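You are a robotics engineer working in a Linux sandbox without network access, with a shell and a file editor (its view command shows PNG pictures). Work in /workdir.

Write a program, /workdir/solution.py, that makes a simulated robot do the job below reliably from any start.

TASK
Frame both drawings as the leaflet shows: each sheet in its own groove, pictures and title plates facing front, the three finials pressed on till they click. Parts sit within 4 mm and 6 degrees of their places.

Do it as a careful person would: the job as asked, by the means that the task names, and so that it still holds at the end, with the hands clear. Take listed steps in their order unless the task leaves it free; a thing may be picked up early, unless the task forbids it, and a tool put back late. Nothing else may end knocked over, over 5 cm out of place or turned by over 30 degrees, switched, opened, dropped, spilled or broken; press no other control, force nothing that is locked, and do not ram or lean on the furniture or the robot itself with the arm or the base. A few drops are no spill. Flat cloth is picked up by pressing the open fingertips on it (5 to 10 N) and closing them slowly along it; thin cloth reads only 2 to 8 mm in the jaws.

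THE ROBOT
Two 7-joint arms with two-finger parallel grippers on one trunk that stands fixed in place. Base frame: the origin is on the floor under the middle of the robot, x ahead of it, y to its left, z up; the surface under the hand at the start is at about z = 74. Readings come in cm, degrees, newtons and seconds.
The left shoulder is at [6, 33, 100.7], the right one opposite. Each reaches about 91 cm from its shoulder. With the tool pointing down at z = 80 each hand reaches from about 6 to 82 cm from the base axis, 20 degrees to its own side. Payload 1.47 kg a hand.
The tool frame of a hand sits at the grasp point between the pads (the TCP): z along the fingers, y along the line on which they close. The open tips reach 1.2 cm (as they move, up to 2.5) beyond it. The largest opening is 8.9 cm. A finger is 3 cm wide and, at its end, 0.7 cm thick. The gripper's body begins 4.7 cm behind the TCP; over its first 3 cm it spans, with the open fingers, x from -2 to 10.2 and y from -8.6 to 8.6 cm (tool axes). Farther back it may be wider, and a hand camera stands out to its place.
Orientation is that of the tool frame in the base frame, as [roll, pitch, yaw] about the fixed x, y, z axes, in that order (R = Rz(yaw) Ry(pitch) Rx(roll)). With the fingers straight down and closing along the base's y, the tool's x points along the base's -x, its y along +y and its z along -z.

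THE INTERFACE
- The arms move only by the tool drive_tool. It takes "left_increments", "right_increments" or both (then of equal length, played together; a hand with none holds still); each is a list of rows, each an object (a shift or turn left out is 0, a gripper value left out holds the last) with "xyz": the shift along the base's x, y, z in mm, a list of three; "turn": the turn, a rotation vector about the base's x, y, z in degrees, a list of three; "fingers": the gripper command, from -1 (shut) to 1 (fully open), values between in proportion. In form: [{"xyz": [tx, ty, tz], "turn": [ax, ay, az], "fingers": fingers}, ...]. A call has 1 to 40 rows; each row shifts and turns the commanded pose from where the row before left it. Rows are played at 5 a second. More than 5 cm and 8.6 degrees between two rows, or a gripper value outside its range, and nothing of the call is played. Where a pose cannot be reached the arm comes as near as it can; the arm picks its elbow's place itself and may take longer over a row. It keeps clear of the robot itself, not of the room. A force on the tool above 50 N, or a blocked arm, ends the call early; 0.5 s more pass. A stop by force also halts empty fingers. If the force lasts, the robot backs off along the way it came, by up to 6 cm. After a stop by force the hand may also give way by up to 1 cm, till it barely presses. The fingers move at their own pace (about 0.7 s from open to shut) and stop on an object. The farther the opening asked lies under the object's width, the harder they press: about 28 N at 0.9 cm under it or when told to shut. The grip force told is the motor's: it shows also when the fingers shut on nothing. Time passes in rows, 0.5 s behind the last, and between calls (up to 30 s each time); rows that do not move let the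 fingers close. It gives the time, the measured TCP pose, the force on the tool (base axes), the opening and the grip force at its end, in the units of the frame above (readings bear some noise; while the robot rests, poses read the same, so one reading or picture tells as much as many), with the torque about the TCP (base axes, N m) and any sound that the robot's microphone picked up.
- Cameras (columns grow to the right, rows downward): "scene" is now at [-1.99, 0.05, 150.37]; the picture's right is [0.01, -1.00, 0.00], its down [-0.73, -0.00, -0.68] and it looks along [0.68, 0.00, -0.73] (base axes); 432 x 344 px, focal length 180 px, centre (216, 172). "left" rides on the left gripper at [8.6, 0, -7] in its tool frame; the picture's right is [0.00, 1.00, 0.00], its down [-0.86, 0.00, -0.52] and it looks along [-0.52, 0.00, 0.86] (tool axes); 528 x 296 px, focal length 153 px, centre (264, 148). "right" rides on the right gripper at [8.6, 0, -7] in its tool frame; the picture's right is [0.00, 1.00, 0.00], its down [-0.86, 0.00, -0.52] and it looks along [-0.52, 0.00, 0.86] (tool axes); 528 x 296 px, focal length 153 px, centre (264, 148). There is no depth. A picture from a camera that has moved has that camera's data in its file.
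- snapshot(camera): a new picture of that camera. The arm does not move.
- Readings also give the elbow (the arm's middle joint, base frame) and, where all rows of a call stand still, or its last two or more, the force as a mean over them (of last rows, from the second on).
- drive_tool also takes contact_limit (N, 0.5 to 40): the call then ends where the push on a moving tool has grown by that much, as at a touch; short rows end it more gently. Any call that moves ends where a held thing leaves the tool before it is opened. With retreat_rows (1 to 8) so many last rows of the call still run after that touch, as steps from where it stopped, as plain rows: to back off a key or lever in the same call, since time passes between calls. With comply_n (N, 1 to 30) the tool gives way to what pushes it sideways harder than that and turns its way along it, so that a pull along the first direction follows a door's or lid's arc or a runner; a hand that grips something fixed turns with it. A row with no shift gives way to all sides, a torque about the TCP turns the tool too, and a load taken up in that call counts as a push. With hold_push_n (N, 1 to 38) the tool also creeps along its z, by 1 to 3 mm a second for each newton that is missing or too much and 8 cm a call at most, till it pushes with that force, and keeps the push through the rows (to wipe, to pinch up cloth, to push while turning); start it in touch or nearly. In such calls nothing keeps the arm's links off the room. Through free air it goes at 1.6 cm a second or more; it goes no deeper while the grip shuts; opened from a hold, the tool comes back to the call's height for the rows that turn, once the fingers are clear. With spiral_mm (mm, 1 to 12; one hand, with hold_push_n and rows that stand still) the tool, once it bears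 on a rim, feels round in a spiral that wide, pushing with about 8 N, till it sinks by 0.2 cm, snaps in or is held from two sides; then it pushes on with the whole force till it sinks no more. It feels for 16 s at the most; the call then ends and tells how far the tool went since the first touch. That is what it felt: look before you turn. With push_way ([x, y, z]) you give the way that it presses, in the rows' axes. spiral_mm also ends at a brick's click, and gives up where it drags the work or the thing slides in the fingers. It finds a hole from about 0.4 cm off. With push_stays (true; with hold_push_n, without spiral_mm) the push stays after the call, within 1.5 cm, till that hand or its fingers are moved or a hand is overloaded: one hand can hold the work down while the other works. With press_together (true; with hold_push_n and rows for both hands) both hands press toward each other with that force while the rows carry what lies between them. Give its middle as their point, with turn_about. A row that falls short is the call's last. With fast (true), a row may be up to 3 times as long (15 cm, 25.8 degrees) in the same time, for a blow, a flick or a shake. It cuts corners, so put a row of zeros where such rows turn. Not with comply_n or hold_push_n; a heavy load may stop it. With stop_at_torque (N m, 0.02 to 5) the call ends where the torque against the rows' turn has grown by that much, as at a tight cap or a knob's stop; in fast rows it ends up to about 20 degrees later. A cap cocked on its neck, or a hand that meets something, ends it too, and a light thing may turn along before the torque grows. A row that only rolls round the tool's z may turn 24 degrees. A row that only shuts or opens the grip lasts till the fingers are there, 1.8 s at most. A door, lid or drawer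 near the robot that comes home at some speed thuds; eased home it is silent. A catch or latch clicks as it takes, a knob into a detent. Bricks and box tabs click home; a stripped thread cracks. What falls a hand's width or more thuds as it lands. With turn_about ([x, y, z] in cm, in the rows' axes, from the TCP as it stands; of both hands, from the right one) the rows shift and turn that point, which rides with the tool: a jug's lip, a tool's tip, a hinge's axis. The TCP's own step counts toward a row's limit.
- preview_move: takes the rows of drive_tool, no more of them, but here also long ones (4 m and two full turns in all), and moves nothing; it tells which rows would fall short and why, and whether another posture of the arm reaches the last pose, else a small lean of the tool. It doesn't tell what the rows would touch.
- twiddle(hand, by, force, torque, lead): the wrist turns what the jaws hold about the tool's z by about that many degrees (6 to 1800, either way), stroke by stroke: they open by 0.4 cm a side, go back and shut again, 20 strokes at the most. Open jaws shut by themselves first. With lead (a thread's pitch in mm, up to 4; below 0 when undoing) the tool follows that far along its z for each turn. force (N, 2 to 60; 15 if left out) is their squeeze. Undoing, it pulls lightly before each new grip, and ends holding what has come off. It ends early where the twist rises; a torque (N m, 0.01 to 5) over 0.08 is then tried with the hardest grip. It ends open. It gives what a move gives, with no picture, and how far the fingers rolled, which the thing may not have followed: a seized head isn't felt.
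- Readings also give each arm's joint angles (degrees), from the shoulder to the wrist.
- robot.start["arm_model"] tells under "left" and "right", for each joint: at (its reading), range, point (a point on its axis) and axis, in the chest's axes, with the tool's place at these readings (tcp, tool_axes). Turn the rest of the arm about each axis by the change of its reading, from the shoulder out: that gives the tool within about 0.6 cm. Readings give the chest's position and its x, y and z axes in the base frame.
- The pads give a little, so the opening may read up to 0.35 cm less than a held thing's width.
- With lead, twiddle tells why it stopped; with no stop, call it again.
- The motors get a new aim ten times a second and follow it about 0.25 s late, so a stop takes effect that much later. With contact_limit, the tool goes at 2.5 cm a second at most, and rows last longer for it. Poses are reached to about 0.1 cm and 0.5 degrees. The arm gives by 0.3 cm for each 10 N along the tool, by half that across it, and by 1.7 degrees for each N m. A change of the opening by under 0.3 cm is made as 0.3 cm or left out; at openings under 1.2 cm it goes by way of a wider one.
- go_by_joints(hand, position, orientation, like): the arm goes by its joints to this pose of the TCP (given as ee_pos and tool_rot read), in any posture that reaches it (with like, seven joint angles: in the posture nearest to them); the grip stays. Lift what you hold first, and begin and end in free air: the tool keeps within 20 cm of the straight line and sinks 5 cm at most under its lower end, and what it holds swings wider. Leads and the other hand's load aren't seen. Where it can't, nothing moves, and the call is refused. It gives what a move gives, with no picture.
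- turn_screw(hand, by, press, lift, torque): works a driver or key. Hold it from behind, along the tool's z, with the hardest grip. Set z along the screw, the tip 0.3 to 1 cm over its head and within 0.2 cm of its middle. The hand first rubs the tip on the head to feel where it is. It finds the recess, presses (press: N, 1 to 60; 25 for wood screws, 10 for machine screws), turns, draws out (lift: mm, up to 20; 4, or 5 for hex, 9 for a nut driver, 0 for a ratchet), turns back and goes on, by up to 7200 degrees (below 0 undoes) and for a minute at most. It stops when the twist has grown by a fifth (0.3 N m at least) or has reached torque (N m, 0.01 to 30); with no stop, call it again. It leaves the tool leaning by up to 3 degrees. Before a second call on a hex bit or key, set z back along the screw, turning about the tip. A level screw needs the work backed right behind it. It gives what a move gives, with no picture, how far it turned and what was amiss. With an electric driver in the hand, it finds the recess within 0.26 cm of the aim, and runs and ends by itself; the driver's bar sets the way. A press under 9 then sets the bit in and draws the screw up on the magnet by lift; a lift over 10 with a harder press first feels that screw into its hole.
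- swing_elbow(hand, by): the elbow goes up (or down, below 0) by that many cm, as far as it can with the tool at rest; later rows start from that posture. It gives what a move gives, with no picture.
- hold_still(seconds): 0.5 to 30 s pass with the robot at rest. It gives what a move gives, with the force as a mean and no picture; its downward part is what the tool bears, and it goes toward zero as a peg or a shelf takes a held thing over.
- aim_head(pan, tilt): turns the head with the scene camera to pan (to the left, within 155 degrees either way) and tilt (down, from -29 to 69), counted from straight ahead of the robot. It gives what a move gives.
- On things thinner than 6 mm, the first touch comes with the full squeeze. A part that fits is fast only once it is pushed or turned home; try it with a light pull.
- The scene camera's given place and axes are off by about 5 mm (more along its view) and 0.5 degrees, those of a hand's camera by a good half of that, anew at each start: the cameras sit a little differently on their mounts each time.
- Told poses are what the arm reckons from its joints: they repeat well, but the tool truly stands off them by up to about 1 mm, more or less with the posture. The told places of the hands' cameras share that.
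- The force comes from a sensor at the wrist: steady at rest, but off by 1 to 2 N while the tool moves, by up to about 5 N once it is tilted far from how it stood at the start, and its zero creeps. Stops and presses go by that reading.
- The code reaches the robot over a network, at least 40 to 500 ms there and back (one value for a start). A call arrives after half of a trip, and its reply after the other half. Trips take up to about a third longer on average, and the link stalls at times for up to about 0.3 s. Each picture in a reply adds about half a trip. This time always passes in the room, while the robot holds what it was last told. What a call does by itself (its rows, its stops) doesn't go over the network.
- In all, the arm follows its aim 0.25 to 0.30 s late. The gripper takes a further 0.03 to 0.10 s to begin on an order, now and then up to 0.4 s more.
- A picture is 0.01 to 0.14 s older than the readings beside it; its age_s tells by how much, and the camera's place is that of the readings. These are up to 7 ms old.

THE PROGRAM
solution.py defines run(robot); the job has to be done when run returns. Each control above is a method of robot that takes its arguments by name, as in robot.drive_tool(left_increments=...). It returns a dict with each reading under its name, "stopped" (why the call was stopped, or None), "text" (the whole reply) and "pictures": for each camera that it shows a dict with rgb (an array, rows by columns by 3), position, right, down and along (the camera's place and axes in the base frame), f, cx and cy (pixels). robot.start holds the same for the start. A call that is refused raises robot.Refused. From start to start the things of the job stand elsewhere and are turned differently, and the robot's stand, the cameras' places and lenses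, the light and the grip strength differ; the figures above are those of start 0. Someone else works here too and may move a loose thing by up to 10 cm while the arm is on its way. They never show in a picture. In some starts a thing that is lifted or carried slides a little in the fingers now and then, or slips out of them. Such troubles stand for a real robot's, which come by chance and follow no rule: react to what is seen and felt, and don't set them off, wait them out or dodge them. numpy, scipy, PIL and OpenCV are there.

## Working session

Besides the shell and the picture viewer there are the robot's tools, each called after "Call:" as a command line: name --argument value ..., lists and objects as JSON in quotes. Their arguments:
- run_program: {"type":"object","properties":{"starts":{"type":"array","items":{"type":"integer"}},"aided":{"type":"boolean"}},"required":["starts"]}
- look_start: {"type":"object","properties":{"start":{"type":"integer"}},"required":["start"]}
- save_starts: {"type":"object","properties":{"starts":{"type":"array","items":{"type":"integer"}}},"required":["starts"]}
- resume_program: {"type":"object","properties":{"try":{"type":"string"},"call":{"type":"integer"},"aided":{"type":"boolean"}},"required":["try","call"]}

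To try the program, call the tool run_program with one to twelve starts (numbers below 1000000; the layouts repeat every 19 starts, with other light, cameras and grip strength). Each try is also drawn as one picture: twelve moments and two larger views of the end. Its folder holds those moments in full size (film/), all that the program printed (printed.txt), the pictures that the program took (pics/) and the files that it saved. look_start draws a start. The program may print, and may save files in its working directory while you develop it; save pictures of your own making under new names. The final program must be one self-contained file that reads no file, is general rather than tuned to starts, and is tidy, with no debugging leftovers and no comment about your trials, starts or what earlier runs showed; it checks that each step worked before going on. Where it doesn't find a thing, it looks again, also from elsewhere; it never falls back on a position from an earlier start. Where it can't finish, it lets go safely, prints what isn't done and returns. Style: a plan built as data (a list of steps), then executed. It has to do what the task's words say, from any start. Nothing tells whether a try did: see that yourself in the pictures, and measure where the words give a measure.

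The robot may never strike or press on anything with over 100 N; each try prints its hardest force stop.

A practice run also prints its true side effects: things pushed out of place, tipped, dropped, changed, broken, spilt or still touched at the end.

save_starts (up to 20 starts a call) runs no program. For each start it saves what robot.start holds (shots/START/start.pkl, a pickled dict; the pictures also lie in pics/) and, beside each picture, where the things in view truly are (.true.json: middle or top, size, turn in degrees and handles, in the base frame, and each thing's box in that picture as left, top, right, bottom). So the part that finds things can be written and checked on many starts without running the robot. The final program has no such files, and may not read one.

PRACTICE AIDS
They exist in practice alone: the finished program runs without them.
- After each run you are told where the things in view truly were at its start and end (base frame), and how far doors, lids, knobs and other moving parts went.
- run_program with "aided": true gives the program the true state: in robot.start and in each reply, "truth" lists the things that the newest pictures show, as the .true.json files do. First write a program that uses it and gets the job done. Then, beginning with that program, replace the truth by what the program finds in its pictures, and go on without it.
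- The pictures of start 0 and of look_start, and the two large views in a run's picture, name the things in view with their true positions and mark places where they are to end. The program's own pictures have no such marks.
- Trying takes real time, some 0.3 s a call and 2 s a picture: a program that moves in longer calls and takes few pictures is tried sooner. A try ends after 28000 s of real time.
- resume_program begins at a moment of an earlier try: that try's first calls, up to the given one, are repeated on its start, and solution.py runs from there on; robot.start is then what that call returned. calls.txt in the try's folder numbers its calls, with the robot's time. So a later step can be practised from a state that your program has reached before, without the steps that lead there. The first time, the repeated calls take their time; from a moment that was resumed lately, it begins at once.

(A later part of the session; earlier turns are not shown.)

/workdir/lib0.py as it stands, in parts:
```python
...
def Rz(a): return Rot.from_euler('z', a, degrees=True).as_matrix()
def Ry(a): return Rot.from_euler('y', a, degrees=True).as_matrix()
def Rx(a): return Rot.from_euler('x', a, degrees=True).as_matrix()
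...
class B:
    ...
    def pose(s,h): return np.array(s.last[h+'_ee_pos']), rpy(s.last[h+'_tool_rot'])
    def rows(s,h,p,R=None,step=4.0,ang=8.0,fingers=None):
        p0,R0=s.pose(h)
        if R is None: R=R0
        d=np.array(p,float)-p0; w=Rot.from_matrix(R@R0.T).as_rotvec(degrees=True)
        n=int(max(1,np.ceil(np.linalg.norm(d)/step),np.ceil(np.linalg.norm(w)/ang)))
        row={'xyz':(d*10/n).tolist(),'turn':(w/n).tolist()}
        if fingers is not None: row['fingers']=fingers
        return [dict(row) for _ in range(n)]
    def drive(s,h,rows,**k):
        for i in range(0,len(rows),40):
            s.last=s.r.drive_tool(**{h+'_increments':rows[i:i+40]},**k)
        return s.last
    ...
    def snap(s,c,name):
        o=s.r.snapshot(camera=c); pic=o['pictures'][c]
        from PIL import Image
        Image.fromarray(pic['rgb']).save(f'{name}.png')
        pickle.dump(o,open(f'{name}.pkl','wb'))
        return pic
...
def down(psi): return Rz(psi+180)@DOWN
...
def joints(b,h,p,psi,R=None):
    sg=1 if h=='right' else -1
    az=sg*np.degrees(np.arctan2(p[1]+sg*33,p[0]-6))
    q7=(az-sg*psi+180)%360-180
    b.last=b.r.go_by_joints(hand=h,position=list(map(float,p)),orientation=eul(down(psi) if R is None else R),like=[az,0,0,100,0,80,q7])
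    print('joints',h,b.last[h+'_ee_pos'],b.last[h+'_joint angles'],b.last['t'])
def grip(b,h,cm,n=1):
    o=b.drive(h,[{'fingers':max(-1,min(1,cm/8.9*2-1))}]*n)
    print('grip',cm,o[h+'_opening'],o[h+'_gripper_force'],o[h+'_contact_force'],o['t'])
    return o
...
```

View /workdir/tmp/a.png

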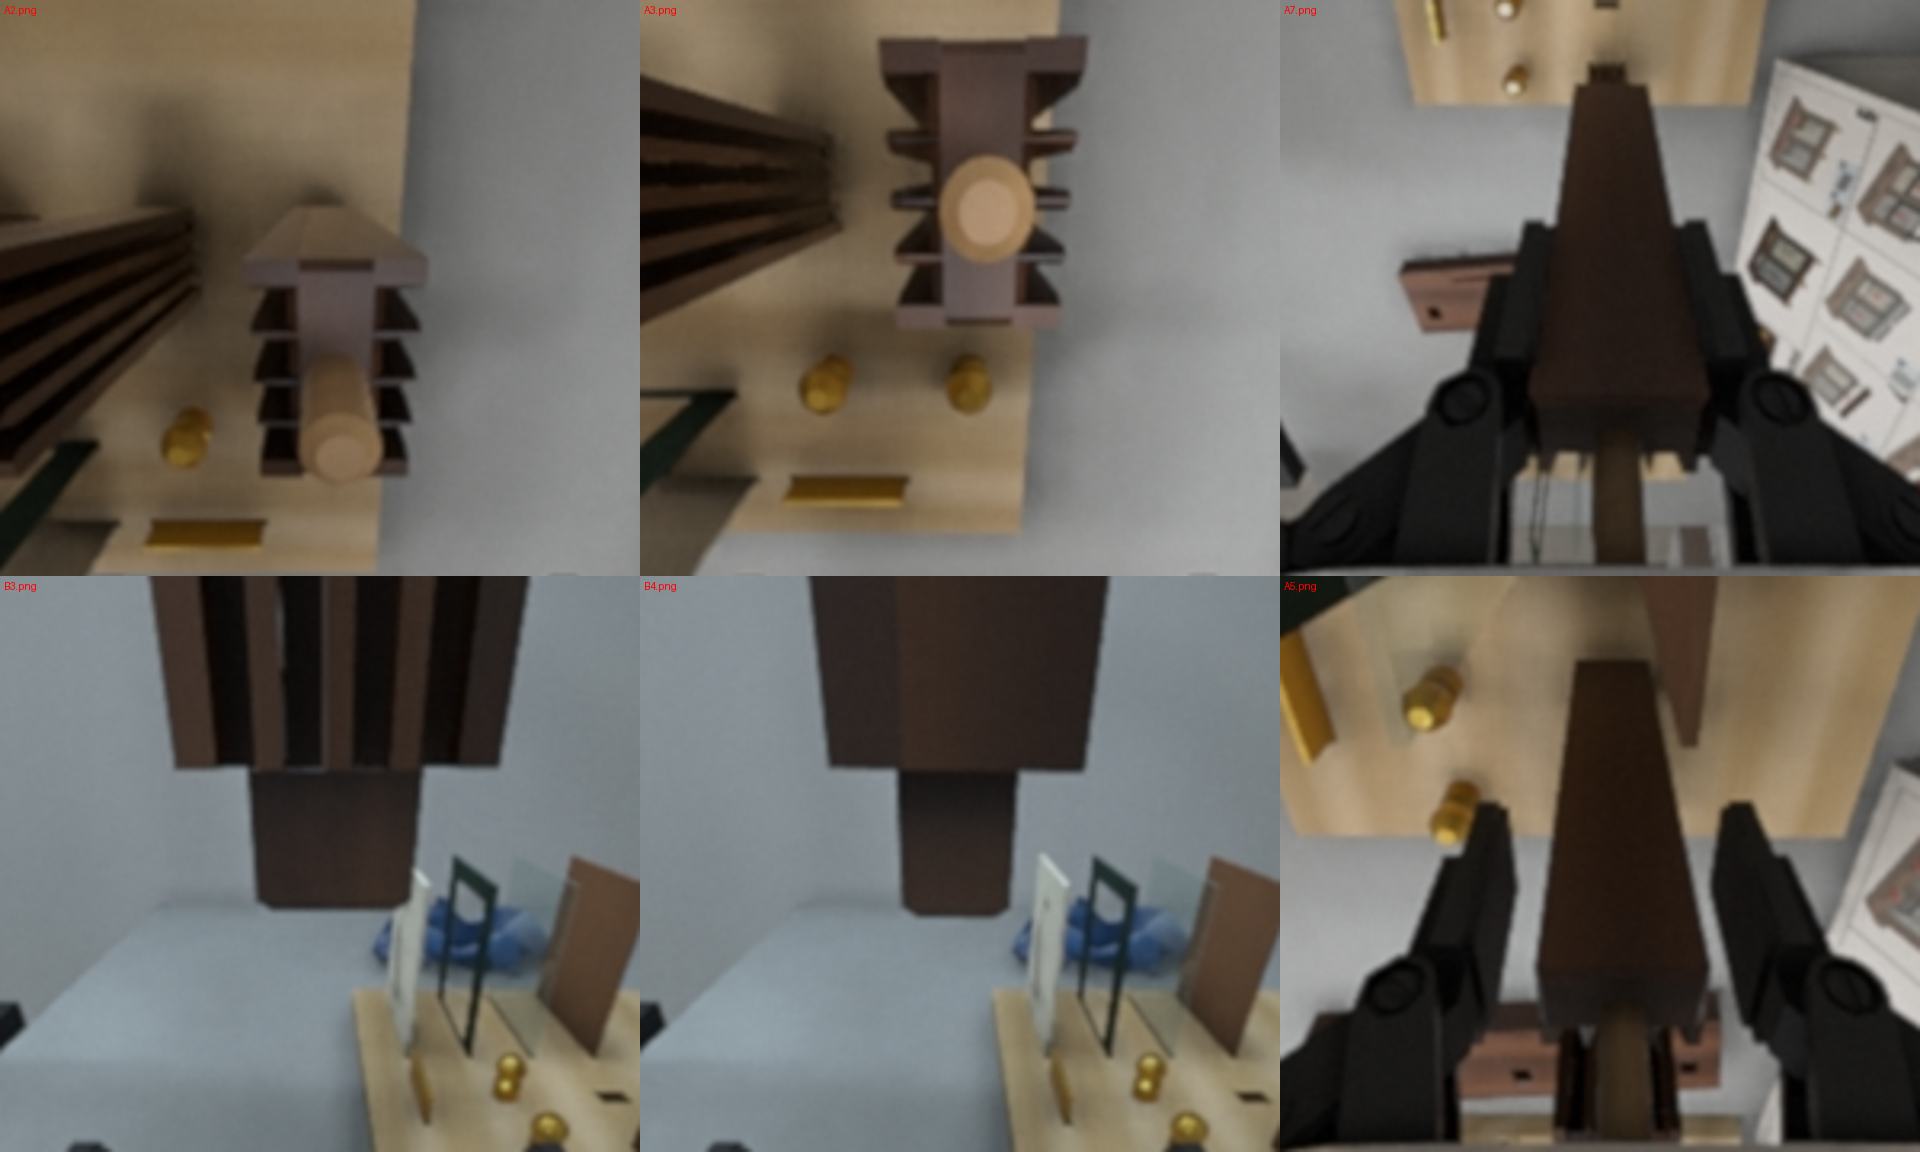

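View /workdir/tmp/b.png

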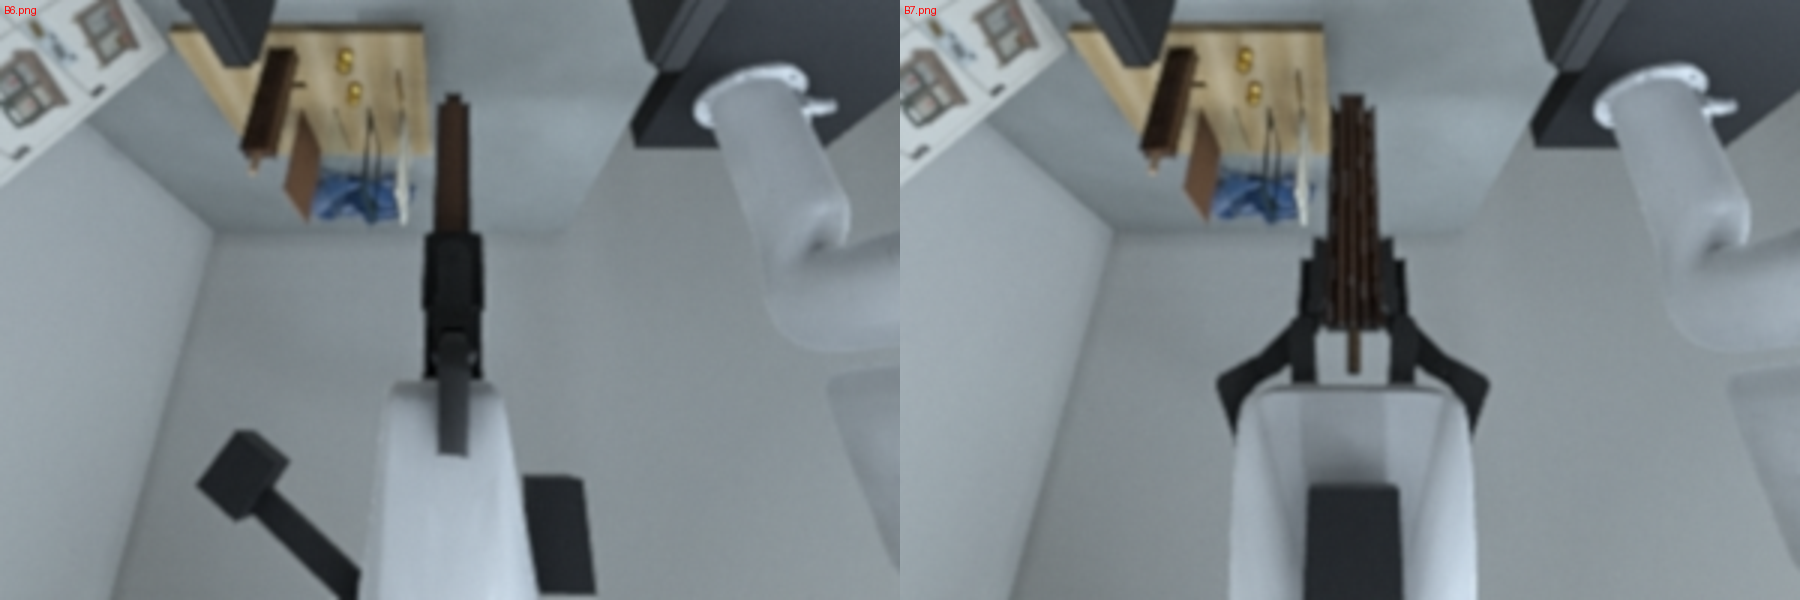

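```bash
cd /workdir; cat > geo.py <<'E'
import numpy as np, pickle, cv2
from PIL import Image, ImageDraw
def load(f):
    o=pickle.load(open(f,'rb'))
    if 'pic' in o: return o['pic']
    return list(o['pictures'].values())[0]
def proj(pic,P):
    d=np.asarray(P,float)-pic['position']
    z=d@pic['along']
    return np.stack([pic['cx']+pic['f']*(d@pic['right'])/z,pic['cy']+pic['f']*(d@pic['down'])/z],-1)
def rect(pic,c,u,v,hw,hh,ppc,gain=1.0,grid=0.5):
    c,u,v=[np.array(a,float) for a in(c,u,v)]
    a=(np.arange(int(2*hw*ppc))+.5)/ppc-hw; b=(np.arange(int(2*hh*ppc))+.5)/ppc-hh
    P=c+a[None,:,None]*u+b[:,None,None]*v
    uv=(proj(pic,P)-.5).astype(np.float32)
    im=cv2.remap(pic['rgb'],uv[...,0],uv[...,1],cv2.INTER_CUBIC)
    im=np.clip(255*(im/255.)**(1/gain),0,255).astype(np.uint8)
    im=Image.fromarray(im); D=ImageDraw.Draw(im)
    for k in np.arange(-40,40.01,grid):
        x=(k+hw)*ppc;y=(k+hh)*ppc
        if 0<=x<im.width: D.line([x,0,x,10],fill='red'); D.line([x,im.height-10,x,im.height],fill='red'); D.text((x+2,10),f'{k:g}',fill='red')
        if 0<=y<im.height: D.line([0,y,10,y],fill='red'); D.line([im.width-10,y,im.width,y],fill='red'); D.text((12,y-5),f'{k:g}',fill='red')
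    return im
def side(ims,out,cols=None):
    cols=cols or len(ims)
    w=max(i.width for i in ims);h=max(i.height for i in ims)
    W=Image.new('RGB',(cols*w,-(-len(ims)//cols)*h))
    for i,im in enumerate(ims): W.paste(im,((i%cols)*w,(i//cols)*h))
    W.save(out)
E
python3 - <<'E'
from geo import *
d='runs/005_start2/'
ims=[rect(load(d+'A3.pkl'),[64,23.2,89.4],[0,-1,0],[-1,0,0],2,2,125,1.6),
rect(load(d+'A2.pkl'),[64,23.2,89.4],[0,-1,0],[-1,0,0],2,2,125,1.6),
rect(load(d+'B3.pkl'),[45,8.9,94.3],[1,0,0],[0,0,-1],2,2,125,1.8),
rect(load(d+'B4.pkl'),[45,8.5,94.3],[1,0,0],[0,0,-1],2,2,125,1.8),
rect(load(d+'B3.pkl'),[45,9.5,94.3],[1,0,0],[0,0,-1],2,2,125,1.8),
rect(load(d+'B4.pkl'),[45,9.2,94.3],[1,0,0],[0,0,-1],2,2,125,1.8)]
side(ims,'tmp/a.png',3)
for k in ['A3','A2','B3','B4']: print(load(d+k+'.pkl')['position'])
E
```

```text
[64.   23.1  96.28]
[66.02 23.08 95.81]
[44.82  3.45 94.66]
[44.83  3.44 94.67]
```

View /workdir/tmp/a.png

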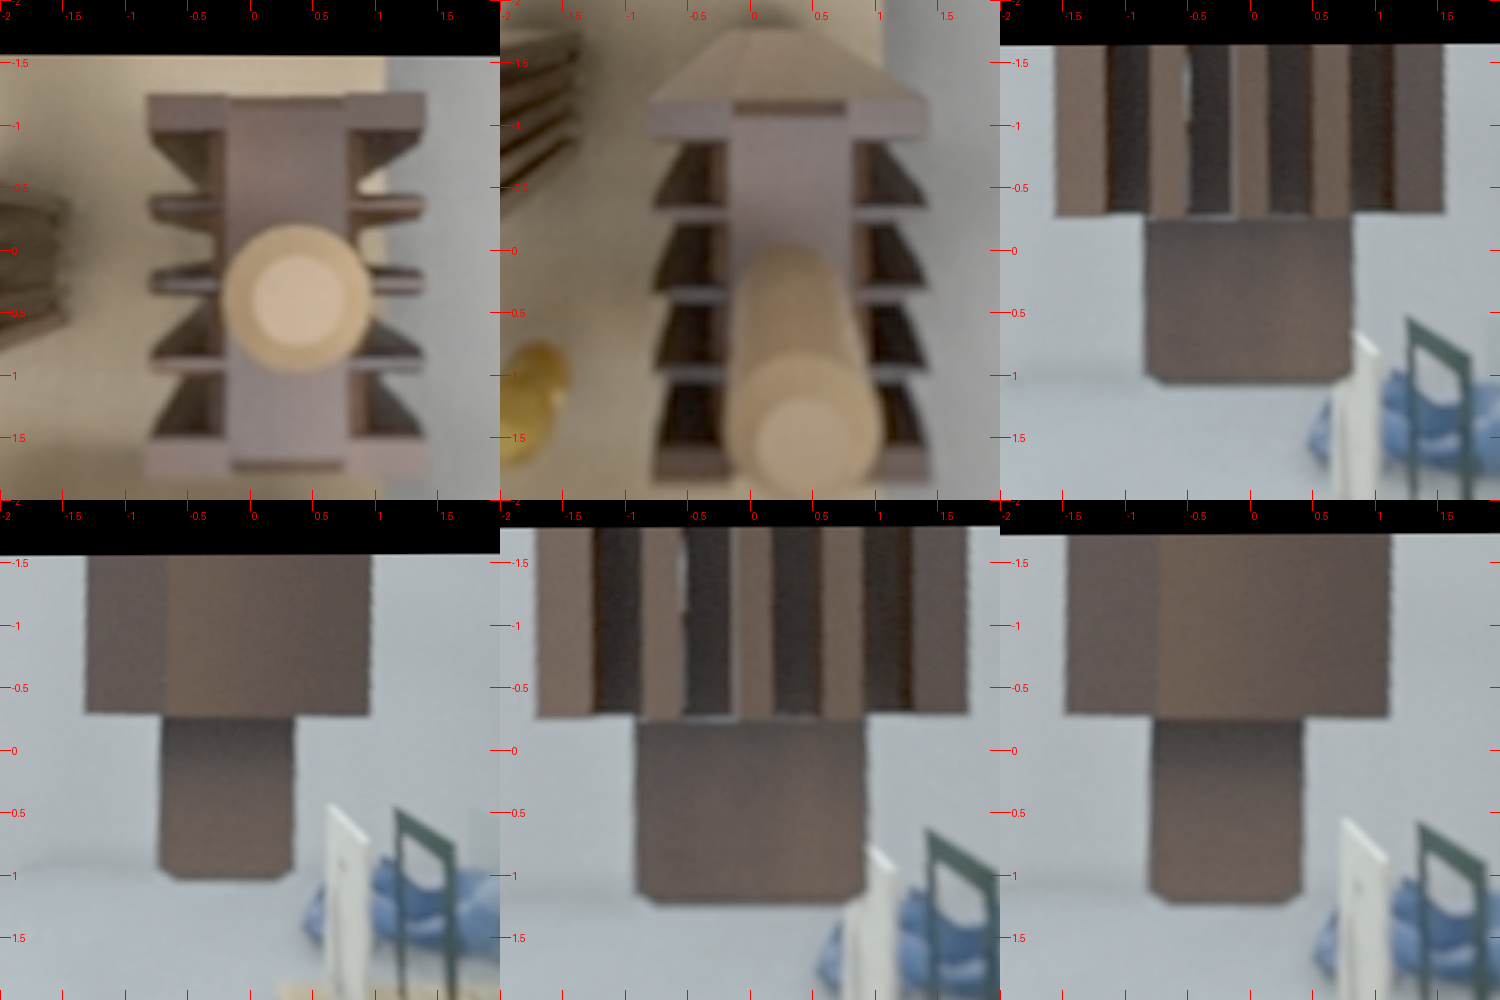

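```bash
cd /workdir; python3 - <<'E'
from geo import *
d='runs/004_start6/'
a=np.radians(-150);u=np.array([np.cos(a),np.sin(a),0]);v=np.array([np.sin(a),-np.cos(a),0])
ims=[rect(load(d+'L5.pkl'),[65.2,1.5,76.4],u,v,16,6,50,1.3,1),rect(load(d+'R1.pkl'),[65.2,1.5,76.4],u,v,16,6,50,1.3,1)]
side(ims,'tmp/a.png',1)
ims=[rect(load(d+'L1.pkl'),[67,33,75.8],[0,-1,0],[-1,0,0],16,16,28,1.,1),rect(load(d+'R1.pkl'),[67,-27,75.8],[0,-1,0],[-1,0,0],16,16,28,1.,1)]
side(ims,'tmp/b.png',2)
E
```

```text
(no output)
```

View /workdir/tmp/a.png

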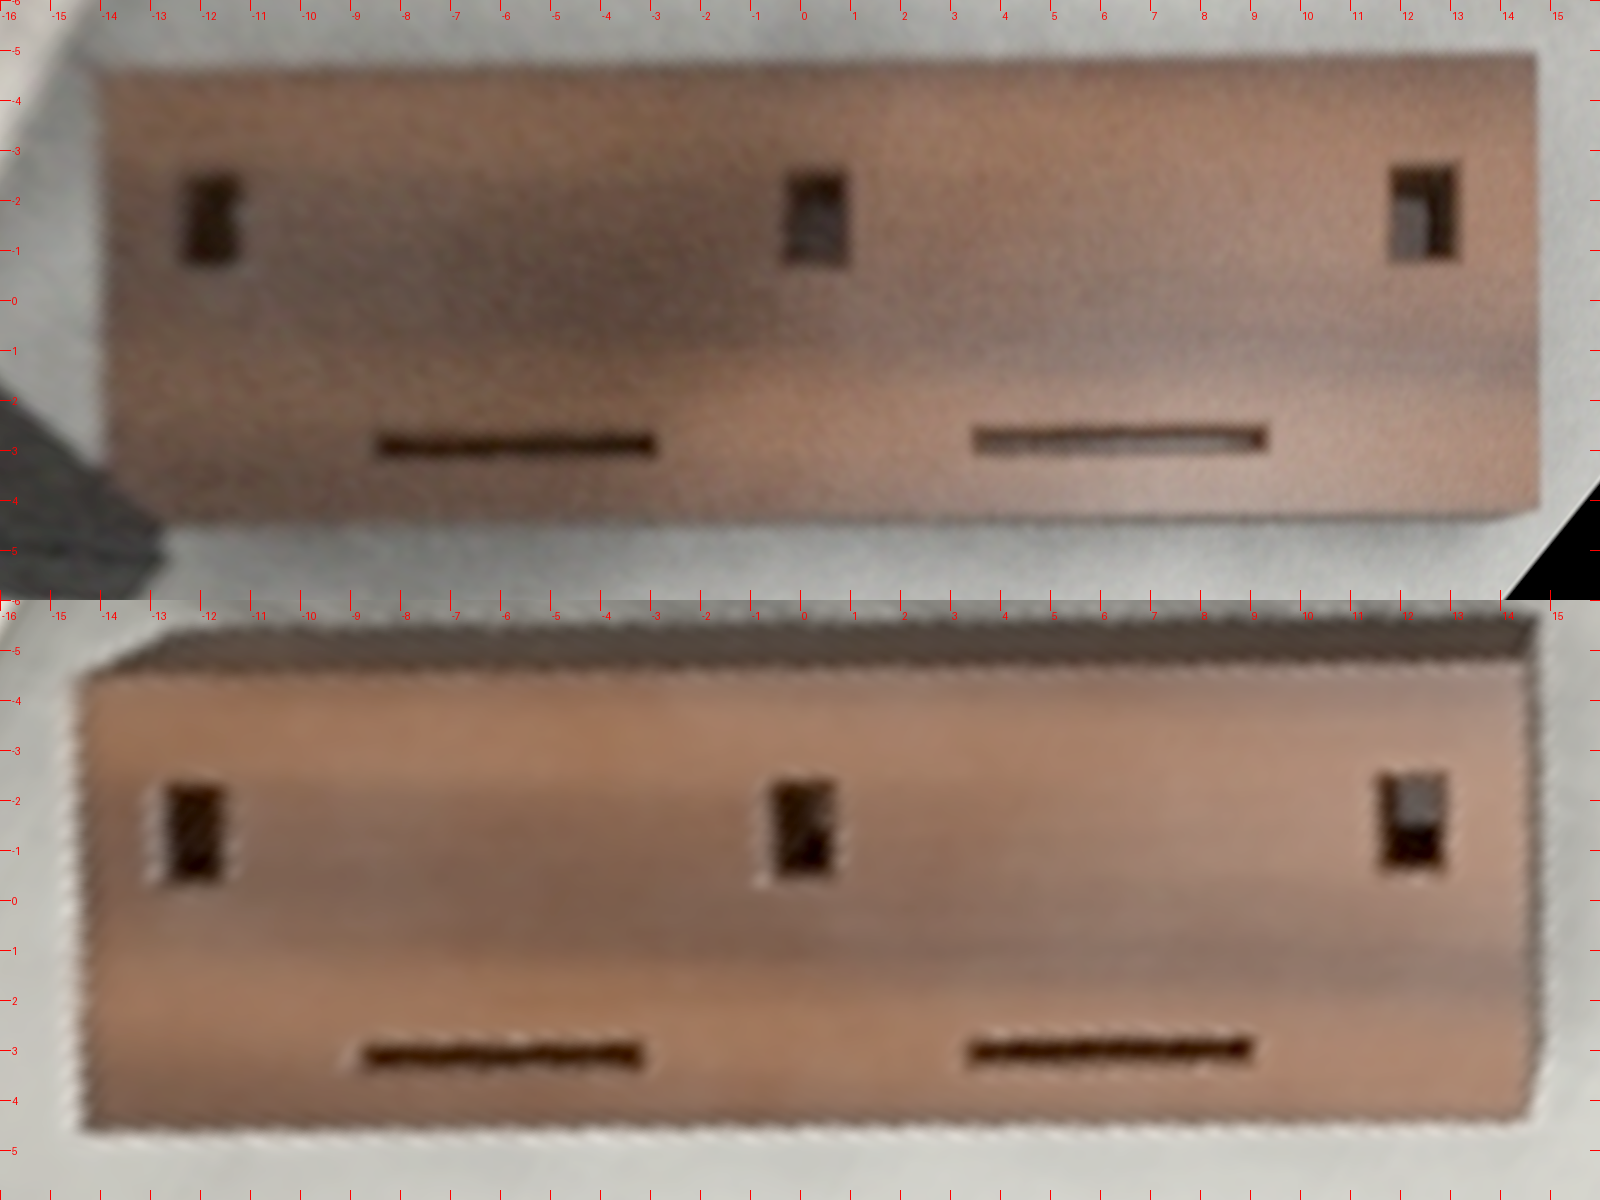

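View /workdir/tmp/b.png

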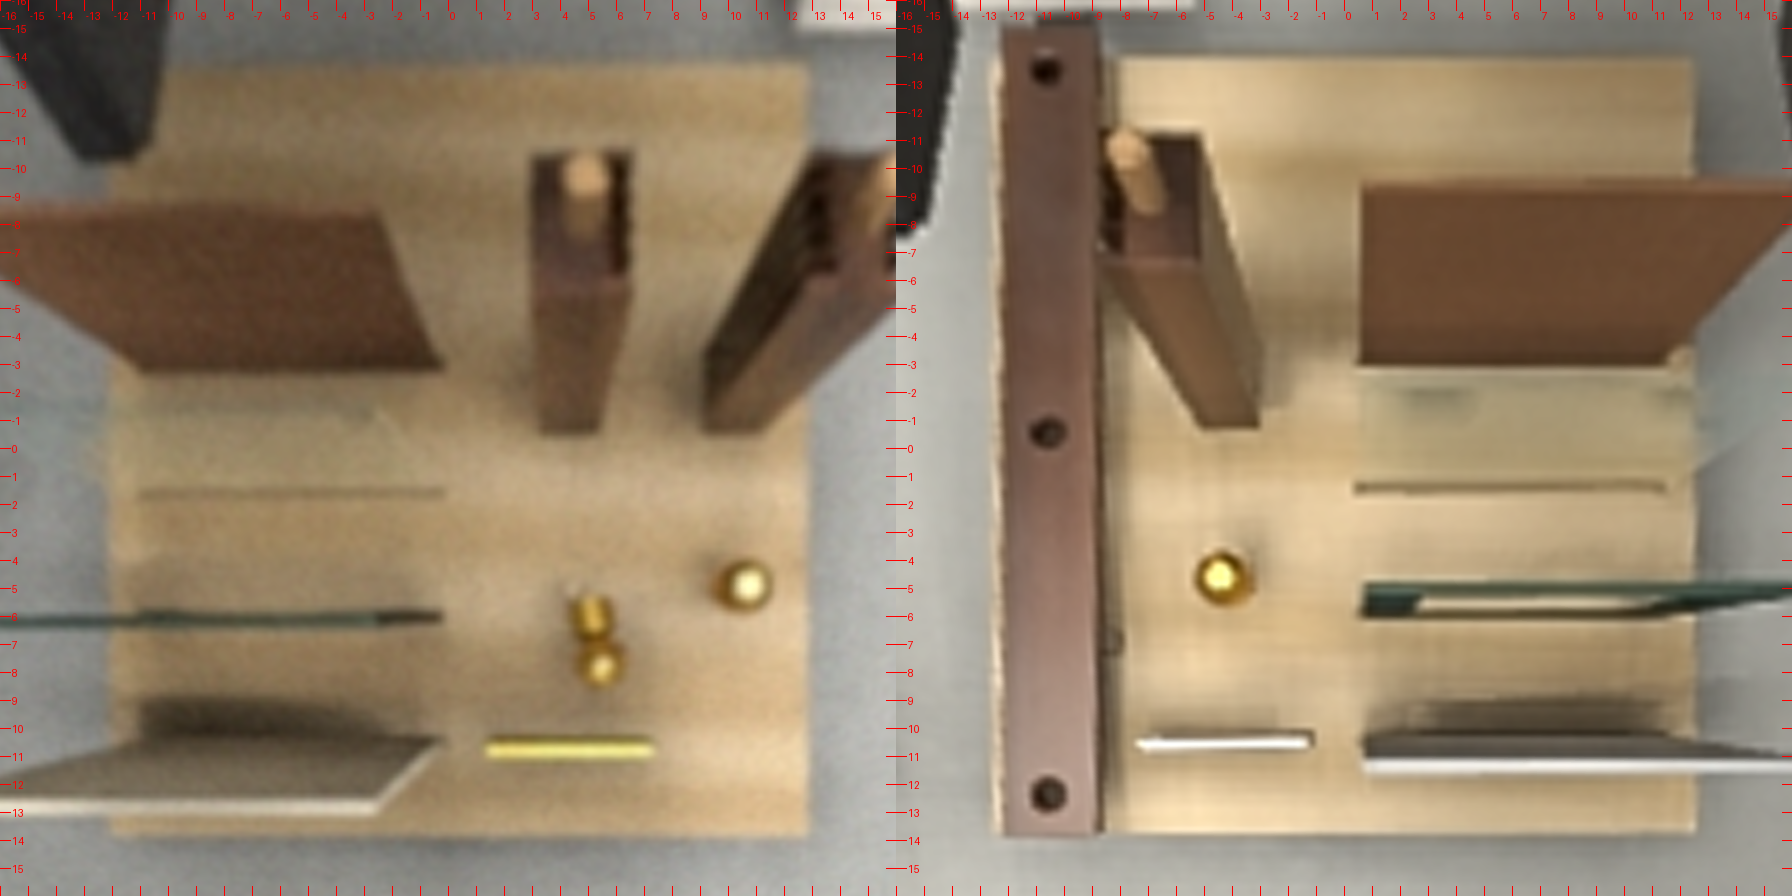

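```bash
cd /workdir; cat >> lib0.py <<'E'
def truth(b,name,cam='scene'):
    o=b.r.snapshot(camera=cam)
    T=[t for t in o['truth'] if name in t['name']]
    for t in T: print('   truth',t['name'],t['centre'],t['yaw'],t['tilt'])
    return T
def rd(b,h,tag=''):
    o=b.last
    print(tag,o[h+'_ee_pos'],o[h+'_tool_rot'],'F',o[h+'_contact_force'],'T',o[h+'_torque'],'open',o[h+'_opening'],o['stopped'],'t',o['t'],{k:v for k,v in o.items() if not k.startswith(('left','right','chest','head')) and k not in('text','t','stopped','pictures','truth')})
B.go0=B.go
def go(s,h,p,R=None,step=4.0,fingers=None,**k):
    o=s.drive(h,s.rows(h,p,R,step=step,fingers=fingers),**k)
    if k or o['stopped'] or np.linalg.norm(s.pose(h)[0]-p)>0.3: rd(s,h,f'go {np.round(p,2)}')
    return o
B.go=go
E
cat lib0.py > solution.py; cat >> solution.py <<'E'
def run(robot):
    b=B(robot)
    joints(b,'right',[38,-22,100],0)
    joints(b,'left',[40,40,108],0)
    h='right'
    for w in [8.9,6,4,3,2,1,0]:
        b.go(h,[38,-22,78],down(0)); grip(b,h,w)
        b.go(h,[38,-22,74],down(0),step=0.2,contact_limit=3)
        b.last=robot.hold_still(seconds=0.5); rd(b,h,'still')
    b.go(h,[38,-22,90],down(0)); grip(b,h,8.9)
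    b.go(h,[50,-5,90],down(0))
    b.go(h,[57.7,-1.2,80],down(-84))
    b.go(h,[57.7,-1.2,77],down(-84),step=0.3,contact_limit=5)
    b.go(h,b.pose(h)[0]+[-8,0,0],down(-84),step=1,hold_push_n=12); print(b.last['text'])
    truth(b,'plinth')
    b.go(h,b.pose(h)[0]+[-8,0,0],down(-84),step=1,hold_push_n=12)
    truth(b,'plinth')
    b.go(h,b.pose(h)[0],down(0),step=1,hold_push_n=12)
    truth(b,'plinth')
    b.go(h,b.pose(h)[0]+[0,0,10])
    truth(b,'plinth')
E
```

```text
(no output)
```

Call:
run_program --starts '[2]' --aided true

```text
start 2: the program ran to its end; ended at 71 s after 43 calls; force stops 0; side effects: none; picture: runs/006_start2/film.png
truly, at the start (base frame, cm): frame plinth middle [57.7, -1.2, 75.2], turned -174.0 degrees; end post middle [64.0, 29.0, 82.9], turned -90.0 degrees; middle post middle [64.0, 23.2, 82.9], turned -90.0 degrees; end post middle [64.0, -23.0, 82.9], turned 90.0 degrees; glazing pane middle [60.5, 39.0, 81.1], turned -90.0 degrees; window mount middle [55.8, 39.0, 81.2], turned -90.0 degrees; pot study middle [51.5, 39.0, 81.1], turned -90.0 degrees; backing board middle [65.0, 39.0, 81.1], turned -90.0 degrees; gold title plate middle [51.5, 29.0, 76.4], turned -90.0 degrees; glazing pane middle [60.5, -33.0, 81.1], turned -90.0 degrees; window mount middle [55.8, -33.0, 81.2], turned -90.0 degrees; leaf study middle [51.5, -33.0, 81.1], turned -90.0 degrees; backing board middle [65.0, -33.0, 81.1], turned -90.0 degrees; silver title plate middle [51.5, -23.0, 76.4], turned -90.0 degrees; top rail middle [62.0, -17.1, 77.2], turned 0.0 degrees; finial middle [57.0, 29.0, 77.3], turned -90.0 degrees
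truly, at the end (base frame, cm): frame plinth middle [54.9, -0.9, 75.2], turned -174.0 degrees; end post middle [64.0, 29.0, 82.9], turned -90.0 degrees; middle post middle [64.0, 23.2, 82.9], turned -90.0 degrees; end post middle [64.0, -23.0, 82.9], turned 90.0 degrees; glazing pane middle [60.5, 39.0, 81.1], turned -90.0 degrees; window mount middle [55.8, 39.0, 81.2], turned -90.0 degrees; pot study middle [51.5, 39.0, 81.1], turned -90.0 degrees; backing board middle [65.0, 39.0, 81.1], turned -90.0 degrees; gold title plate middle [51.5, 29.0, 76.4], turned -90.0 degrees; window mount middle [55.8, -33.0, 81.2], turned -90.0 degrees; leaf study middle [51.5, -33.0, 81.1], turned -90.0 degrees; backing board middle [65.0, -33.0, 81.1], turned -90.0 degrees; silver title plate middle [51.5, -23.0, 76.4], turned -90.0 degrees; top rail middle [62.0, -17.1, 77.2], turned 0.0 degrees; finial middle [57.0, 23.2, 77.3], turned -90.0 degrees; finial middle [57.0, -23.0, 77.3], turned -90.0 degrees
t t 49.2 {'stopped in row 10 (right hand)': "the force on the tool changed by as much as was asked; the commanded pose now lies on the row's line, as far along as the tool got"}
still [38.0, -22.01, 76.44] [-180.0, 0.1, 0.1] F [-0.2, -0.2, 0.3] T [0.02, -0.04, 0.0] open 0.0 None t 50.4 {}
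grip 8.9 8.87 0.1 [-0.4, -0.1, 0.1] 53.3
go [57.7 -1.2 77. ] [57.71, -1.24, 77.63] [180.0, 0.1, -83.8] F [-0.2, 0.0, 0.9] T [-0.04, 0.03, 0.01] open 8.87 stopped in row 11 (right hand): the force on the tool changed by as much as was asked; the commanded pose now lies on the row's line, as far along as the tool got t 61.1 {'stopped in row 11 (right hand)': "the force on the tool changed by as much as was asked; the commanded pose now lies on the row's line, as far along as the tool got"}
go [49.71 -1.24 77.63] [50.57, -1.21, 77.49] [-178.6, 0.0, -84.4] F [6.0, -2.0, 13.8] T [-0.07, -0.45, 0.04] open 9.04 None t 63.4 {}
t: 63.4
left_ee_pos: [39.99, 40.03, 108.02]
left_tool_rot: [-179.8, 0.0, 0.1]
left_contact_force: [0.0, -0.2, -0.3]
left_torque: [0.03, 0.0, -0.01]
left_opening: 8.87
left_gripper_force: 0.1
left_joint angles: [-11.5, -25.4, 0.0, 122.8, -0.2, 82.6, -11.4]
left_elbow: [-1.72, 31.4, 129.41]
right_ee_pos: [50.57, -1.21, 77.49]
right_tool_rot: [-178.6, 0.0, -84.4]
right_contact_force: [6.0, -2.0, 13.8]
right_torque: [-0.07, -0.45, 0.04]
right_opening: 9.04
right_gripper_force: 2.7
right_joint angles: [35.2, 29.4, 0.5, 111.4, -1.5, 38.0, 121.2]
right_elbow: [21.5, -22.0, 123.61]
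right joints allow a turn about the tool's z of: [90.0, -330.0]
chest position: [-0.01, -0.0, 100.72]
chest axes: [[1.0, 0.0, 0.0001], [0.0, 1.0, 0.0], [-0.0001, 0.0, 1.0]]
head pan, tilt: [-1.1, 49.4]
   truth frame plinth [57.4, -1.2, 75.2] -174.0 0
go [42.57 -1.21 77.49] [44.86, -1.09, 77.64] [-179.2, 0.1, -84.2] F [-2.9, -0.3, 3.6] T [0.03, 0.15, 0.05] open 8.87 stopped in row 7 (right hand): the held thing left the tool; the commanded pose is now the measured one t 65.7 {'stopped in row 7 (right hand)': 'the held thing left the tool; the commanded pose is now the measured one'}
   truth frame plinth [54.9, -0.9, 75.2] -174.0 0
go [44.86 -1.09 77.64] [45.16, -0.96, 77.13] [-180.0, -0.1, -0.2] F [-4.0, -1.3, 13.1] T [-0.17, 0.1, -0.19] open 9.12 None t 68.8 {}
   truth frame plinth [54.9, -0.9, 75.2] -174.0 0
go [45.16 -0.96 87.13] [45.0, -1.16, 86.56] [-180.0, -0.1, -0.2] F [0.1, 0.0, 0.3] T [0.01, 0.01, 0.0] open 8.87 None t 70.4 {}
   truth frame plinth [54.9, -0.9, 75.2] -174.0 0
```

```bash
cd /workdir; cat $(ls -d runs/*/ | tail -1)printed.txt | cut -c1-260 | grep -v '^\(left\|chest\|head\)'
```

```text
joints right [38.04, -22.0, 100.03] [11.7, -27.0, 6.2, 136.9, 3.0, 70.0, 16.1] 4.0
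joints left [40.0, 40.01, 108.02] [-11.5, -25.5, 0.0, 122.8, -0.2, 82.6, -11.5] 7.6
grip 8.9 8.87 0.1 [-0.1, 0.1, 0.0] 10.4
go [ 38 -22  74] [38.09, -22.01, 75.24] [-180.0, 0.0, 0.1] F [0.1, -0.1, 0.9] T [-0.01, 0.01, 0.01] open 8.87 stopped in row 16 (right hand): the force on the tool changed by as much as was asked; the commanded pose now lies on the row's line, as far along as 
still [38.08, -22.01, 75.24] [-180.0, 0.0, 0.1] F [0.1, 0.1, 0.5] T [-0.03, -0.01, 0.02] open 8.87 None t 15.3 {}
grip 6 6.0 0.1 [0.0, 0.2, -0.2] 17.5
go [ 38 -22  74] [38.04, -22.0, 76.13] [180.0, 0.0, 0.1] F [0.2, -0.3, 0.1] T [0.05, 0.01, 0.01] open 6.0 stopped in row 11 (right hand): the force on the tool changed by as much as was asked; the commanded pose now lies on the row's line, as far along as the 
still [38.03, -22.01, 76.13] [180.0, 0.0, 0.1] F [0.1, 0.1, 0.4] T [-0.01, -0.02, 0.01] open 6.0 None t 21.7 {}
grip 4 4.01 0.0 [-0.2, -0.1, -0.2] 23.8
go [ 38 -22  74] [37.96, -21.97, 76.42] [180.0, 0.0, 0.1] F [-0.1, 0.3, 0.2] T [-0.05, -0.03, 0.01] open 4.01 stopped in row 10 (right hand): the force on the tool changed by as much as was asked; the commanded pose now lies on the row's line, as far along as 
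still [37.96, -21.96, 76.42] [180.0, 0.0, 0.1] F [-0.3, 0.0, 0.4] T [-0.01, -0.05, 0.0] open 4.01 None t 27.6 {}
grip 3 3.0 0.1 [-0.4, 0.0, -0.3] 29.6
go [ 38 -22  74] [38.02, -21.95, 76.5] [-180.0, 0.1, 0.1] F [-0.1, 0.0, 0.1] T [0.0, -0.03, 0.01] open 3.0 stopped in row 10 (right hand): the force on the tool changed by as much as was asked; the commanded pose now lies on the row's line, as far along as the
still [38.02, -21.95, 76.5] [-180.0, 0.0, 0.1] F [-0.1, -0.2, 0.1] T [0.03, -0.02, 0.01] open 3.0 None t 33.4 {}
grip 2 1.99 0.1 [-0.2, -0.3, 0.1] 35.3
go [ 38 -22  74] [37.94, -21.99, 76.54] [-180.0, 0.1, 0.1] F [0.0, -0.2, 0.8] T [0.0, -0.01, 0.0] open 1.99 stopped in row 9 (right hand): the force on the tool changed by as much as was asked; the commanded pose now lies on the row's line, as far along as the
still [37.94, -21.99, 76.54] [-180.0, 0.1, 0.1] F [-0.1, 0.0, 0.2] T [-0.01, -0.01, 0.0] open 1.99 None t 38.9 {}
grip 1 1.01 0.1 [0.0, 0.1, -0.1] 40.9
go [ 38 -22  74] [38.03, -21.97, 76.52] [-180.0, 0.1, 0.1] F [0.1, 0.2, 0.2] T [-0.04, 0.0, 0.01] open 1.01 stopped in row 9 (right hand): the force on the tool changed by as much as was asked; the commanded pose now lies on the row's line, as far along as the
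still [38.03, -21.97, 76.52] [-180.0, 0.1, 0.1] F [-0.2, 0.2, 0.4] T [-0.04, -0.03, 0.01] open 1.01 None t 44.6 {}
grip 0 0.0 23.2 [0.1, -0.2, -0.2] 46.5
go [ 38 -22  74] [38.0, -22.02, 76.44] [-180.0, 0.1, 0.1] F [-0.2, 0.2, 0.3] T [-0.03, -0.05, 0.0] open 0.0 stopped in row 10 (right hand): the force on the tool changed by as much as was asked; the commanded pose now lies on the row's line, as far along as th
still [38.0, -22.01, 76.44] [-180.0, 0.1, 0.1] F [-0.2, -0.2, 0.3] T [0.02, -0.04, 0.0] open 0.0 None t 50.4 {}
grip 8.9 8.87 0.1 [-0.4, -0.1, 0.1] 53.3
go [57.7 -1.2 77. ] [57.71, -1.24, 77.63] [180.0, 0.1, -83.8] F [-0.2, 0.0, 0.9] T [-0.04, 0.03, 0.01] open 8.87 stopped in row 11 (right hand): the force on the tool changed by as much as was asked; the commanded pose now lies on the row's line, as far along 
go [49.71 -1.24 77.63] [50.57, -1.21, 77.49] [-178.6, 0.0, -84.4] F [6.0, -2.0, 13.8] T [-0.07, -0.45, 0.04] open 9.04 None t 63.4 {}
t: 63.4
right_ee_pos: [50.57, -1.21, 77.49]
right_tool_rot: [-178.6, 0.0, -84.4]
right_contact_force: [6.0, -2.0, 13.8]
right_torque: [-0.07, -0.45, 0.04]
right_opening: 9.04
right_gripper_force: 2.7
right_joint angles: [35.2, 29.4, 0.5, 111.4, -1.5, 38.0, 121.2]
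right_elbow: [21.5, -22.0, 123.61]
right joints allow a turn about the tool's z of: [90.0, -330.0]
   truth frame plinth [57.4, -1.2, 75.2] -174.0 0
go [42.57 -1.21 77.49] [44.86, -1.09, 77.64] [-179.2, 0.1, -84.2] F [-2.9, -0.3, 3.6] T [0.03, 0.15, 0.05] open 8.87 stopped in row 7 (right hand): the held thing left the tool; the commanded pose is now the measured one t 65.7 {'stopped in row 7 (right hand)'
   truth frame plinth [54.9, -0.9, 75.2] -174.0 0
go [44.86 -1.09 77.64] [45.16, -0.96, 77.13] [-180.0, -0.1, -0.2] F [-4.0, -1.3, 13.1] T [-0.17, 0.1, -0.19] open 9.12 None t 68.8 {}
   truth frame plinth [54.9, -0.9, 75.2] -174.0 0
go [45.16 -0.96 87.13] [45.0, -1.16, 86.56] [-180.0, -0.1, -0.2] F [0.1, 0.0, 0.3] T [0.01, 0.01, 0.0] open 8.87 None t 70.4 {}
   truth frame plinth [54.9, -0.9, 75.2] -174.0 0
```

```bash
cd /workdir; cat >> lib0.py <<'E'
def tipz(w): return float(np.interp(w,[0,1,2,3,4,6,7.5,8.9],[2.45,2.52,2.54,2.5,2.42,2.13,1.76,1.24]))
def rd(b,h,tag=''):
    o=b.last
    print(tag,o[h+'_ee_pos'],o[h+'_tool_rot'],'F',o[h+'_contact_force'],'T',o[h+'_torque'],'op',o[h+'_opening'],(o['stopped'] or '')[:60],'t',o['t'],{k:v for k,v in o.items() if not k.startswith(('left','right','chest','head','stopped')) and k not in('text','t','stopped','pictures','truth')} or '')
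E
cat lib0.py > solution.py; cat >> solution.py <<'E'
def run(robot):
    b=B(robot)
    joints(b,'right',[38,-22,100],0)
    joints(b,'left',[40,45,108],0)
    h='right'
    grip(b,h,5)
    R=Rz(35)@Rx(15)@Ry(-45)@down(0)
    c=min([np.array([-1.5,s*2.85,tipz(5)]) for s in(1,-1)],key=lambda c:(R@c)[2]); off=R@c
    print(R,off)
    def sock(t,k):
        a=np.radians(t['yaw']); return np.array(t['centre'][:2]+[76.4])+Rz(t['yaw'])@[12.1*k,1.5,0]
    def drag(k,d,first=False):
        t=truth(b,'plinth')[0]; s=sock(t,k)
        b.go(h,s-off+[0,0,4],R)
        if first:
            b.snap(h,'S0')
            b.go(h,s-off+[3,0,1],R); b.go(h,s-off+[3,0,-1],R,step=.2,contact_limit=3); print('top',b.pose(h)[0]+off)
            b.go(h,s-off+[3,0,1],R)
        b.go(h,s-off+[0,0,.5],R)
        b.go(h,s-off+[0,0,-1.2],R,step=.2,contact_limit=3); print('in',b.pose(h)[0]+off-s)
        if first: b.snap(h,'S1')
        p=b.pose(h)[0]+[0,0,.1]
        if callable(d): d=d(s,t)
        for i in (1,2):
            b.go(h,p+np.array(d)*i/2,R,step=1.5); rd(b,h,'drag')
        b.go(h,b.pose(h)[0]+[0,0,4],R)
        t=truth(b,'plinth')[0]; print('slip',sock(t,k)-s-d)
    drag(0,[-16,4,0],True)
    drag(1,lambda s,t:Rz(t['yaw']+12)@[0,11,0])
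    drag(-1,lambda s,t:Rz(t['yaw']+12)@[0,-11,0])
    drag(1,lambda s,t:Rz(t['yaw']+12)@[0,11,0])
    b.go(h,[40,-20,100],down(0))
E
```

```text
(no output)
```

Call:
run_program --starts '[2]' --aided true

```text
start 2: the program ran to its end; ended at 56 s after 41 calls; force stops 0; side effects: none; picture: runs/007_start2/film.png
truly, at the start (base frame, cm): frame plinth middle [57.7, -1.2, 75.2], turned -174.0 degrees; end post middle [64.0, 29.0, 82.9], turned -90.0 degrees; middle post middle [64.0, 23.2, 82.9], turned -90.0 degrees; end post middle [64.0, -23.0, 82.9], turned 90.0 degrees; glazing pane middle [60.5, 39.0, 81.1], turned -90.0 degrees; window mount middle [55.8, 39.0, 81.2], turned -90.0 degrees; pot study middle [51.5, 39.0, 81.1], turned -90.0 degrees; backing board middle [65.0, 39.0, 81.1], turned -90.0 degrees; gold title plate middle [51.5, 29.0, 76.4], turned -90.0 degrees; glazing pane middle [60.5, -33.0, 81.1], turned -90.0 degrees; window mount middle [55.8, -33.0, 81.2], turned -90.0 degrees; leaf study middle [51.5, -33.0, 81.1], turned -90.0 degrees; backing board middle [65.0, -33.0, 81.1], turned -90.0 degrees; silver title plate middle [51.5, -23.0, 76.4], turned -90.0 degrees; top rail middle [62.0, -17.1, 77.2], turned 0.0 degrees; finial middle [57.0, 29.0, 77.3], turned -90.0 degrees
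truly, at the end (base frame, cm): frame plinth middle [43.8, -1.9, 75.2], turned -110.0 degrees; end post middle [64.0, 29.0, 82.9], turned -90.0 degrees; middle post middle [64.0, 23.2, 82.9], turned -90.0 degrees; end post middle [64.0, -23.0, 82.9], turned 90.0 degrees; glazing pane middle [60.5, 39.0, 81.1], turned -90.0 degrees; window mount middle [55.8, 39.0, 81.2], turned -90.0 degrees; pot study middle [51.5, 39.0, 81.1], turned -90.0 degrees; backing board middle [65.0, 39.0, 81.1], turned -90.0 degrees; gold title plate middle [51.5, 29.0, 76.4], turned -90.0 degrees; window mount middle [55.8, -33.0, 81.2], turned -90.0 degrees; leaf study middle [51.5, -33.0, 81.1], turned -90.0 degrees; silver title plate middle [51.5, -23.0, 76.4], turned -90.0 degrees; top rail middle [62.0, -17.1, 77.2], turned 0.0 degrees; finial middle [57.0, 23.2, 77.3], turned -90.0 degrees; finial middle [57.0, -23.0, 77.3], turned -90.0 degrees; right frame board middle [62.0, -27.0, 75.3], turned -90.0 degrees
hand): the force on the tool changed t 20.0 
in [-0.01516743 -0.01299716 -0.57600723]
go [48.21  0.67 79.24] [48.4, 0.77, 79.71] [-159.4, -43.7, 20.7] F [1.6, -0.2, 4.6] T [-0.04, -0.15, 0.03] op 5.0  t 22.2 
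drag [48.4, 0.77, 79.71] [-159.4, -43.7, 20.7] F [1.6, -0.2, 4.6] T [-0.04, -0.15, 0.03] op 5.0  t 22.2 
go [40.21  2.67 79.24] [40.91, 2.74, 79.67] [-159.0, -44.0, 20.1] F [7.4, -1.3, 11.6] T [-0.13, -0.49, 0.12] op 5.07  t 24.1 
drag [40.91, 2.74, 79.67] [-159.0, -44.0, 20.1] F [7.4, -1.3, 11.6] T [-0.13, -0.49, 0.12] op 5.07  t 24.1 
go [40.91  2.74 83.67] [40.12, 2.52, 82.75] [-159.4, -41.9, 21.0] F [0.3, -0.1, 0.0] T [0.03, -0.02, 0.01] op 5.0  t 24.9 
   truth frame plinth [42.5, 2.2, 75.2] -177.0 0
slip [ 0.72171124 -0.60616146  0.        ]
   truth frame plinth [42.5, 2.2, 75.2] -177.0 0
go [28.86  1.44 78.52] [28.8, 1.46, 79.18] [-159.5, -42.8, 21.0] F [-1.3, 0.2, 0.9] T [0.0, -0.03, -0.02] op 4.96 stopped in row 8 (right hand): the force on the tool changed t 30.4 
in [-0.0634613   0.01642937 -0.53600723]
drag [30.26, -3.75, 79.25] [-158.7, -43.3, 20.0] F [0.5, 2.8, 1.1] T [0.06, -0.06, 0.03] op 5.0  t 31.9 
drag [31.6, -9.21, 79.25] [-159.0, -43.2, 20.5] F [1.0, 2.2, 0.3] T [0.05, -0.03, 0.05] op 5.0  t 33.4 
   truth frame plinth [43.6, -3.2, 75.2] -154.0 0
slip [0.0400527  0.70391152 0.        ]
   truth frame plinth [43.6, -3.2, 75.2] -154.0 0
go [53.5   2.13 78.52] [53.51, 2.11, 79.01] [-159.4, -43.0, 20.7] F [0.3, 0.2, 0.3] T [-0.03, -0.04, -0.04] op 5.0 stopped in row 9 (right hand): the force on the tool changed t 40.3 
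in [ 0.00866058 -0.02087981 -0.70600723]
drag [50.23, 6.34, 79.23] [-159.8, -43.5, 20.6] F [2.7, -0.3, 3.4] T [-0.02, -0.13, 0.07] op 5.0  t 41.8 
drag [46.77, 10.68, 79.06] [-159.3, -43.1, 20.5] F [2.7, -2.1, 1.9] T [-0.09, -0.17, -0.02] op 5.04  t 43.2 
   truth frame plinth [39.6, 0.6, 75.2] -131.0 0
slip [ 0.30969017 -0.67632072  0.        ]
   truth frame plinth [39.6, 0.6, 75.2] -131.0 0
go [31.16 -8.14 78.52] [31.15, -8.07, 79.01] [-159.4, -43.3, 20.6] F [0.7, 0.5, 0.2] T [0.0, -0.1, -0.01] op 5.0 stopped in row 9 (right hand): the force on the tool changed t 50.0 
in [-0.01212486  0.07129446 -0.70600723]
drag [35.94, -10.77, 79.12] [-159.1, -43.1, 20.7] F [-1.0, 1.4, 1.7] T [0.01, -0.03, -0.03] op 5.04  t 51.5 
drag [40.72, -13.43, 79.11] [-159.2, -43.1, 20.8] F [-1.2, 1.7, 1.2] T [0.04, -0.02, -0.01] op 5.04  t 53.0 
   truth frame plinth [43.8, -1.9, 75.2] -110.0 0
slip [-1.3434717   1.06566936  0.        ]
```

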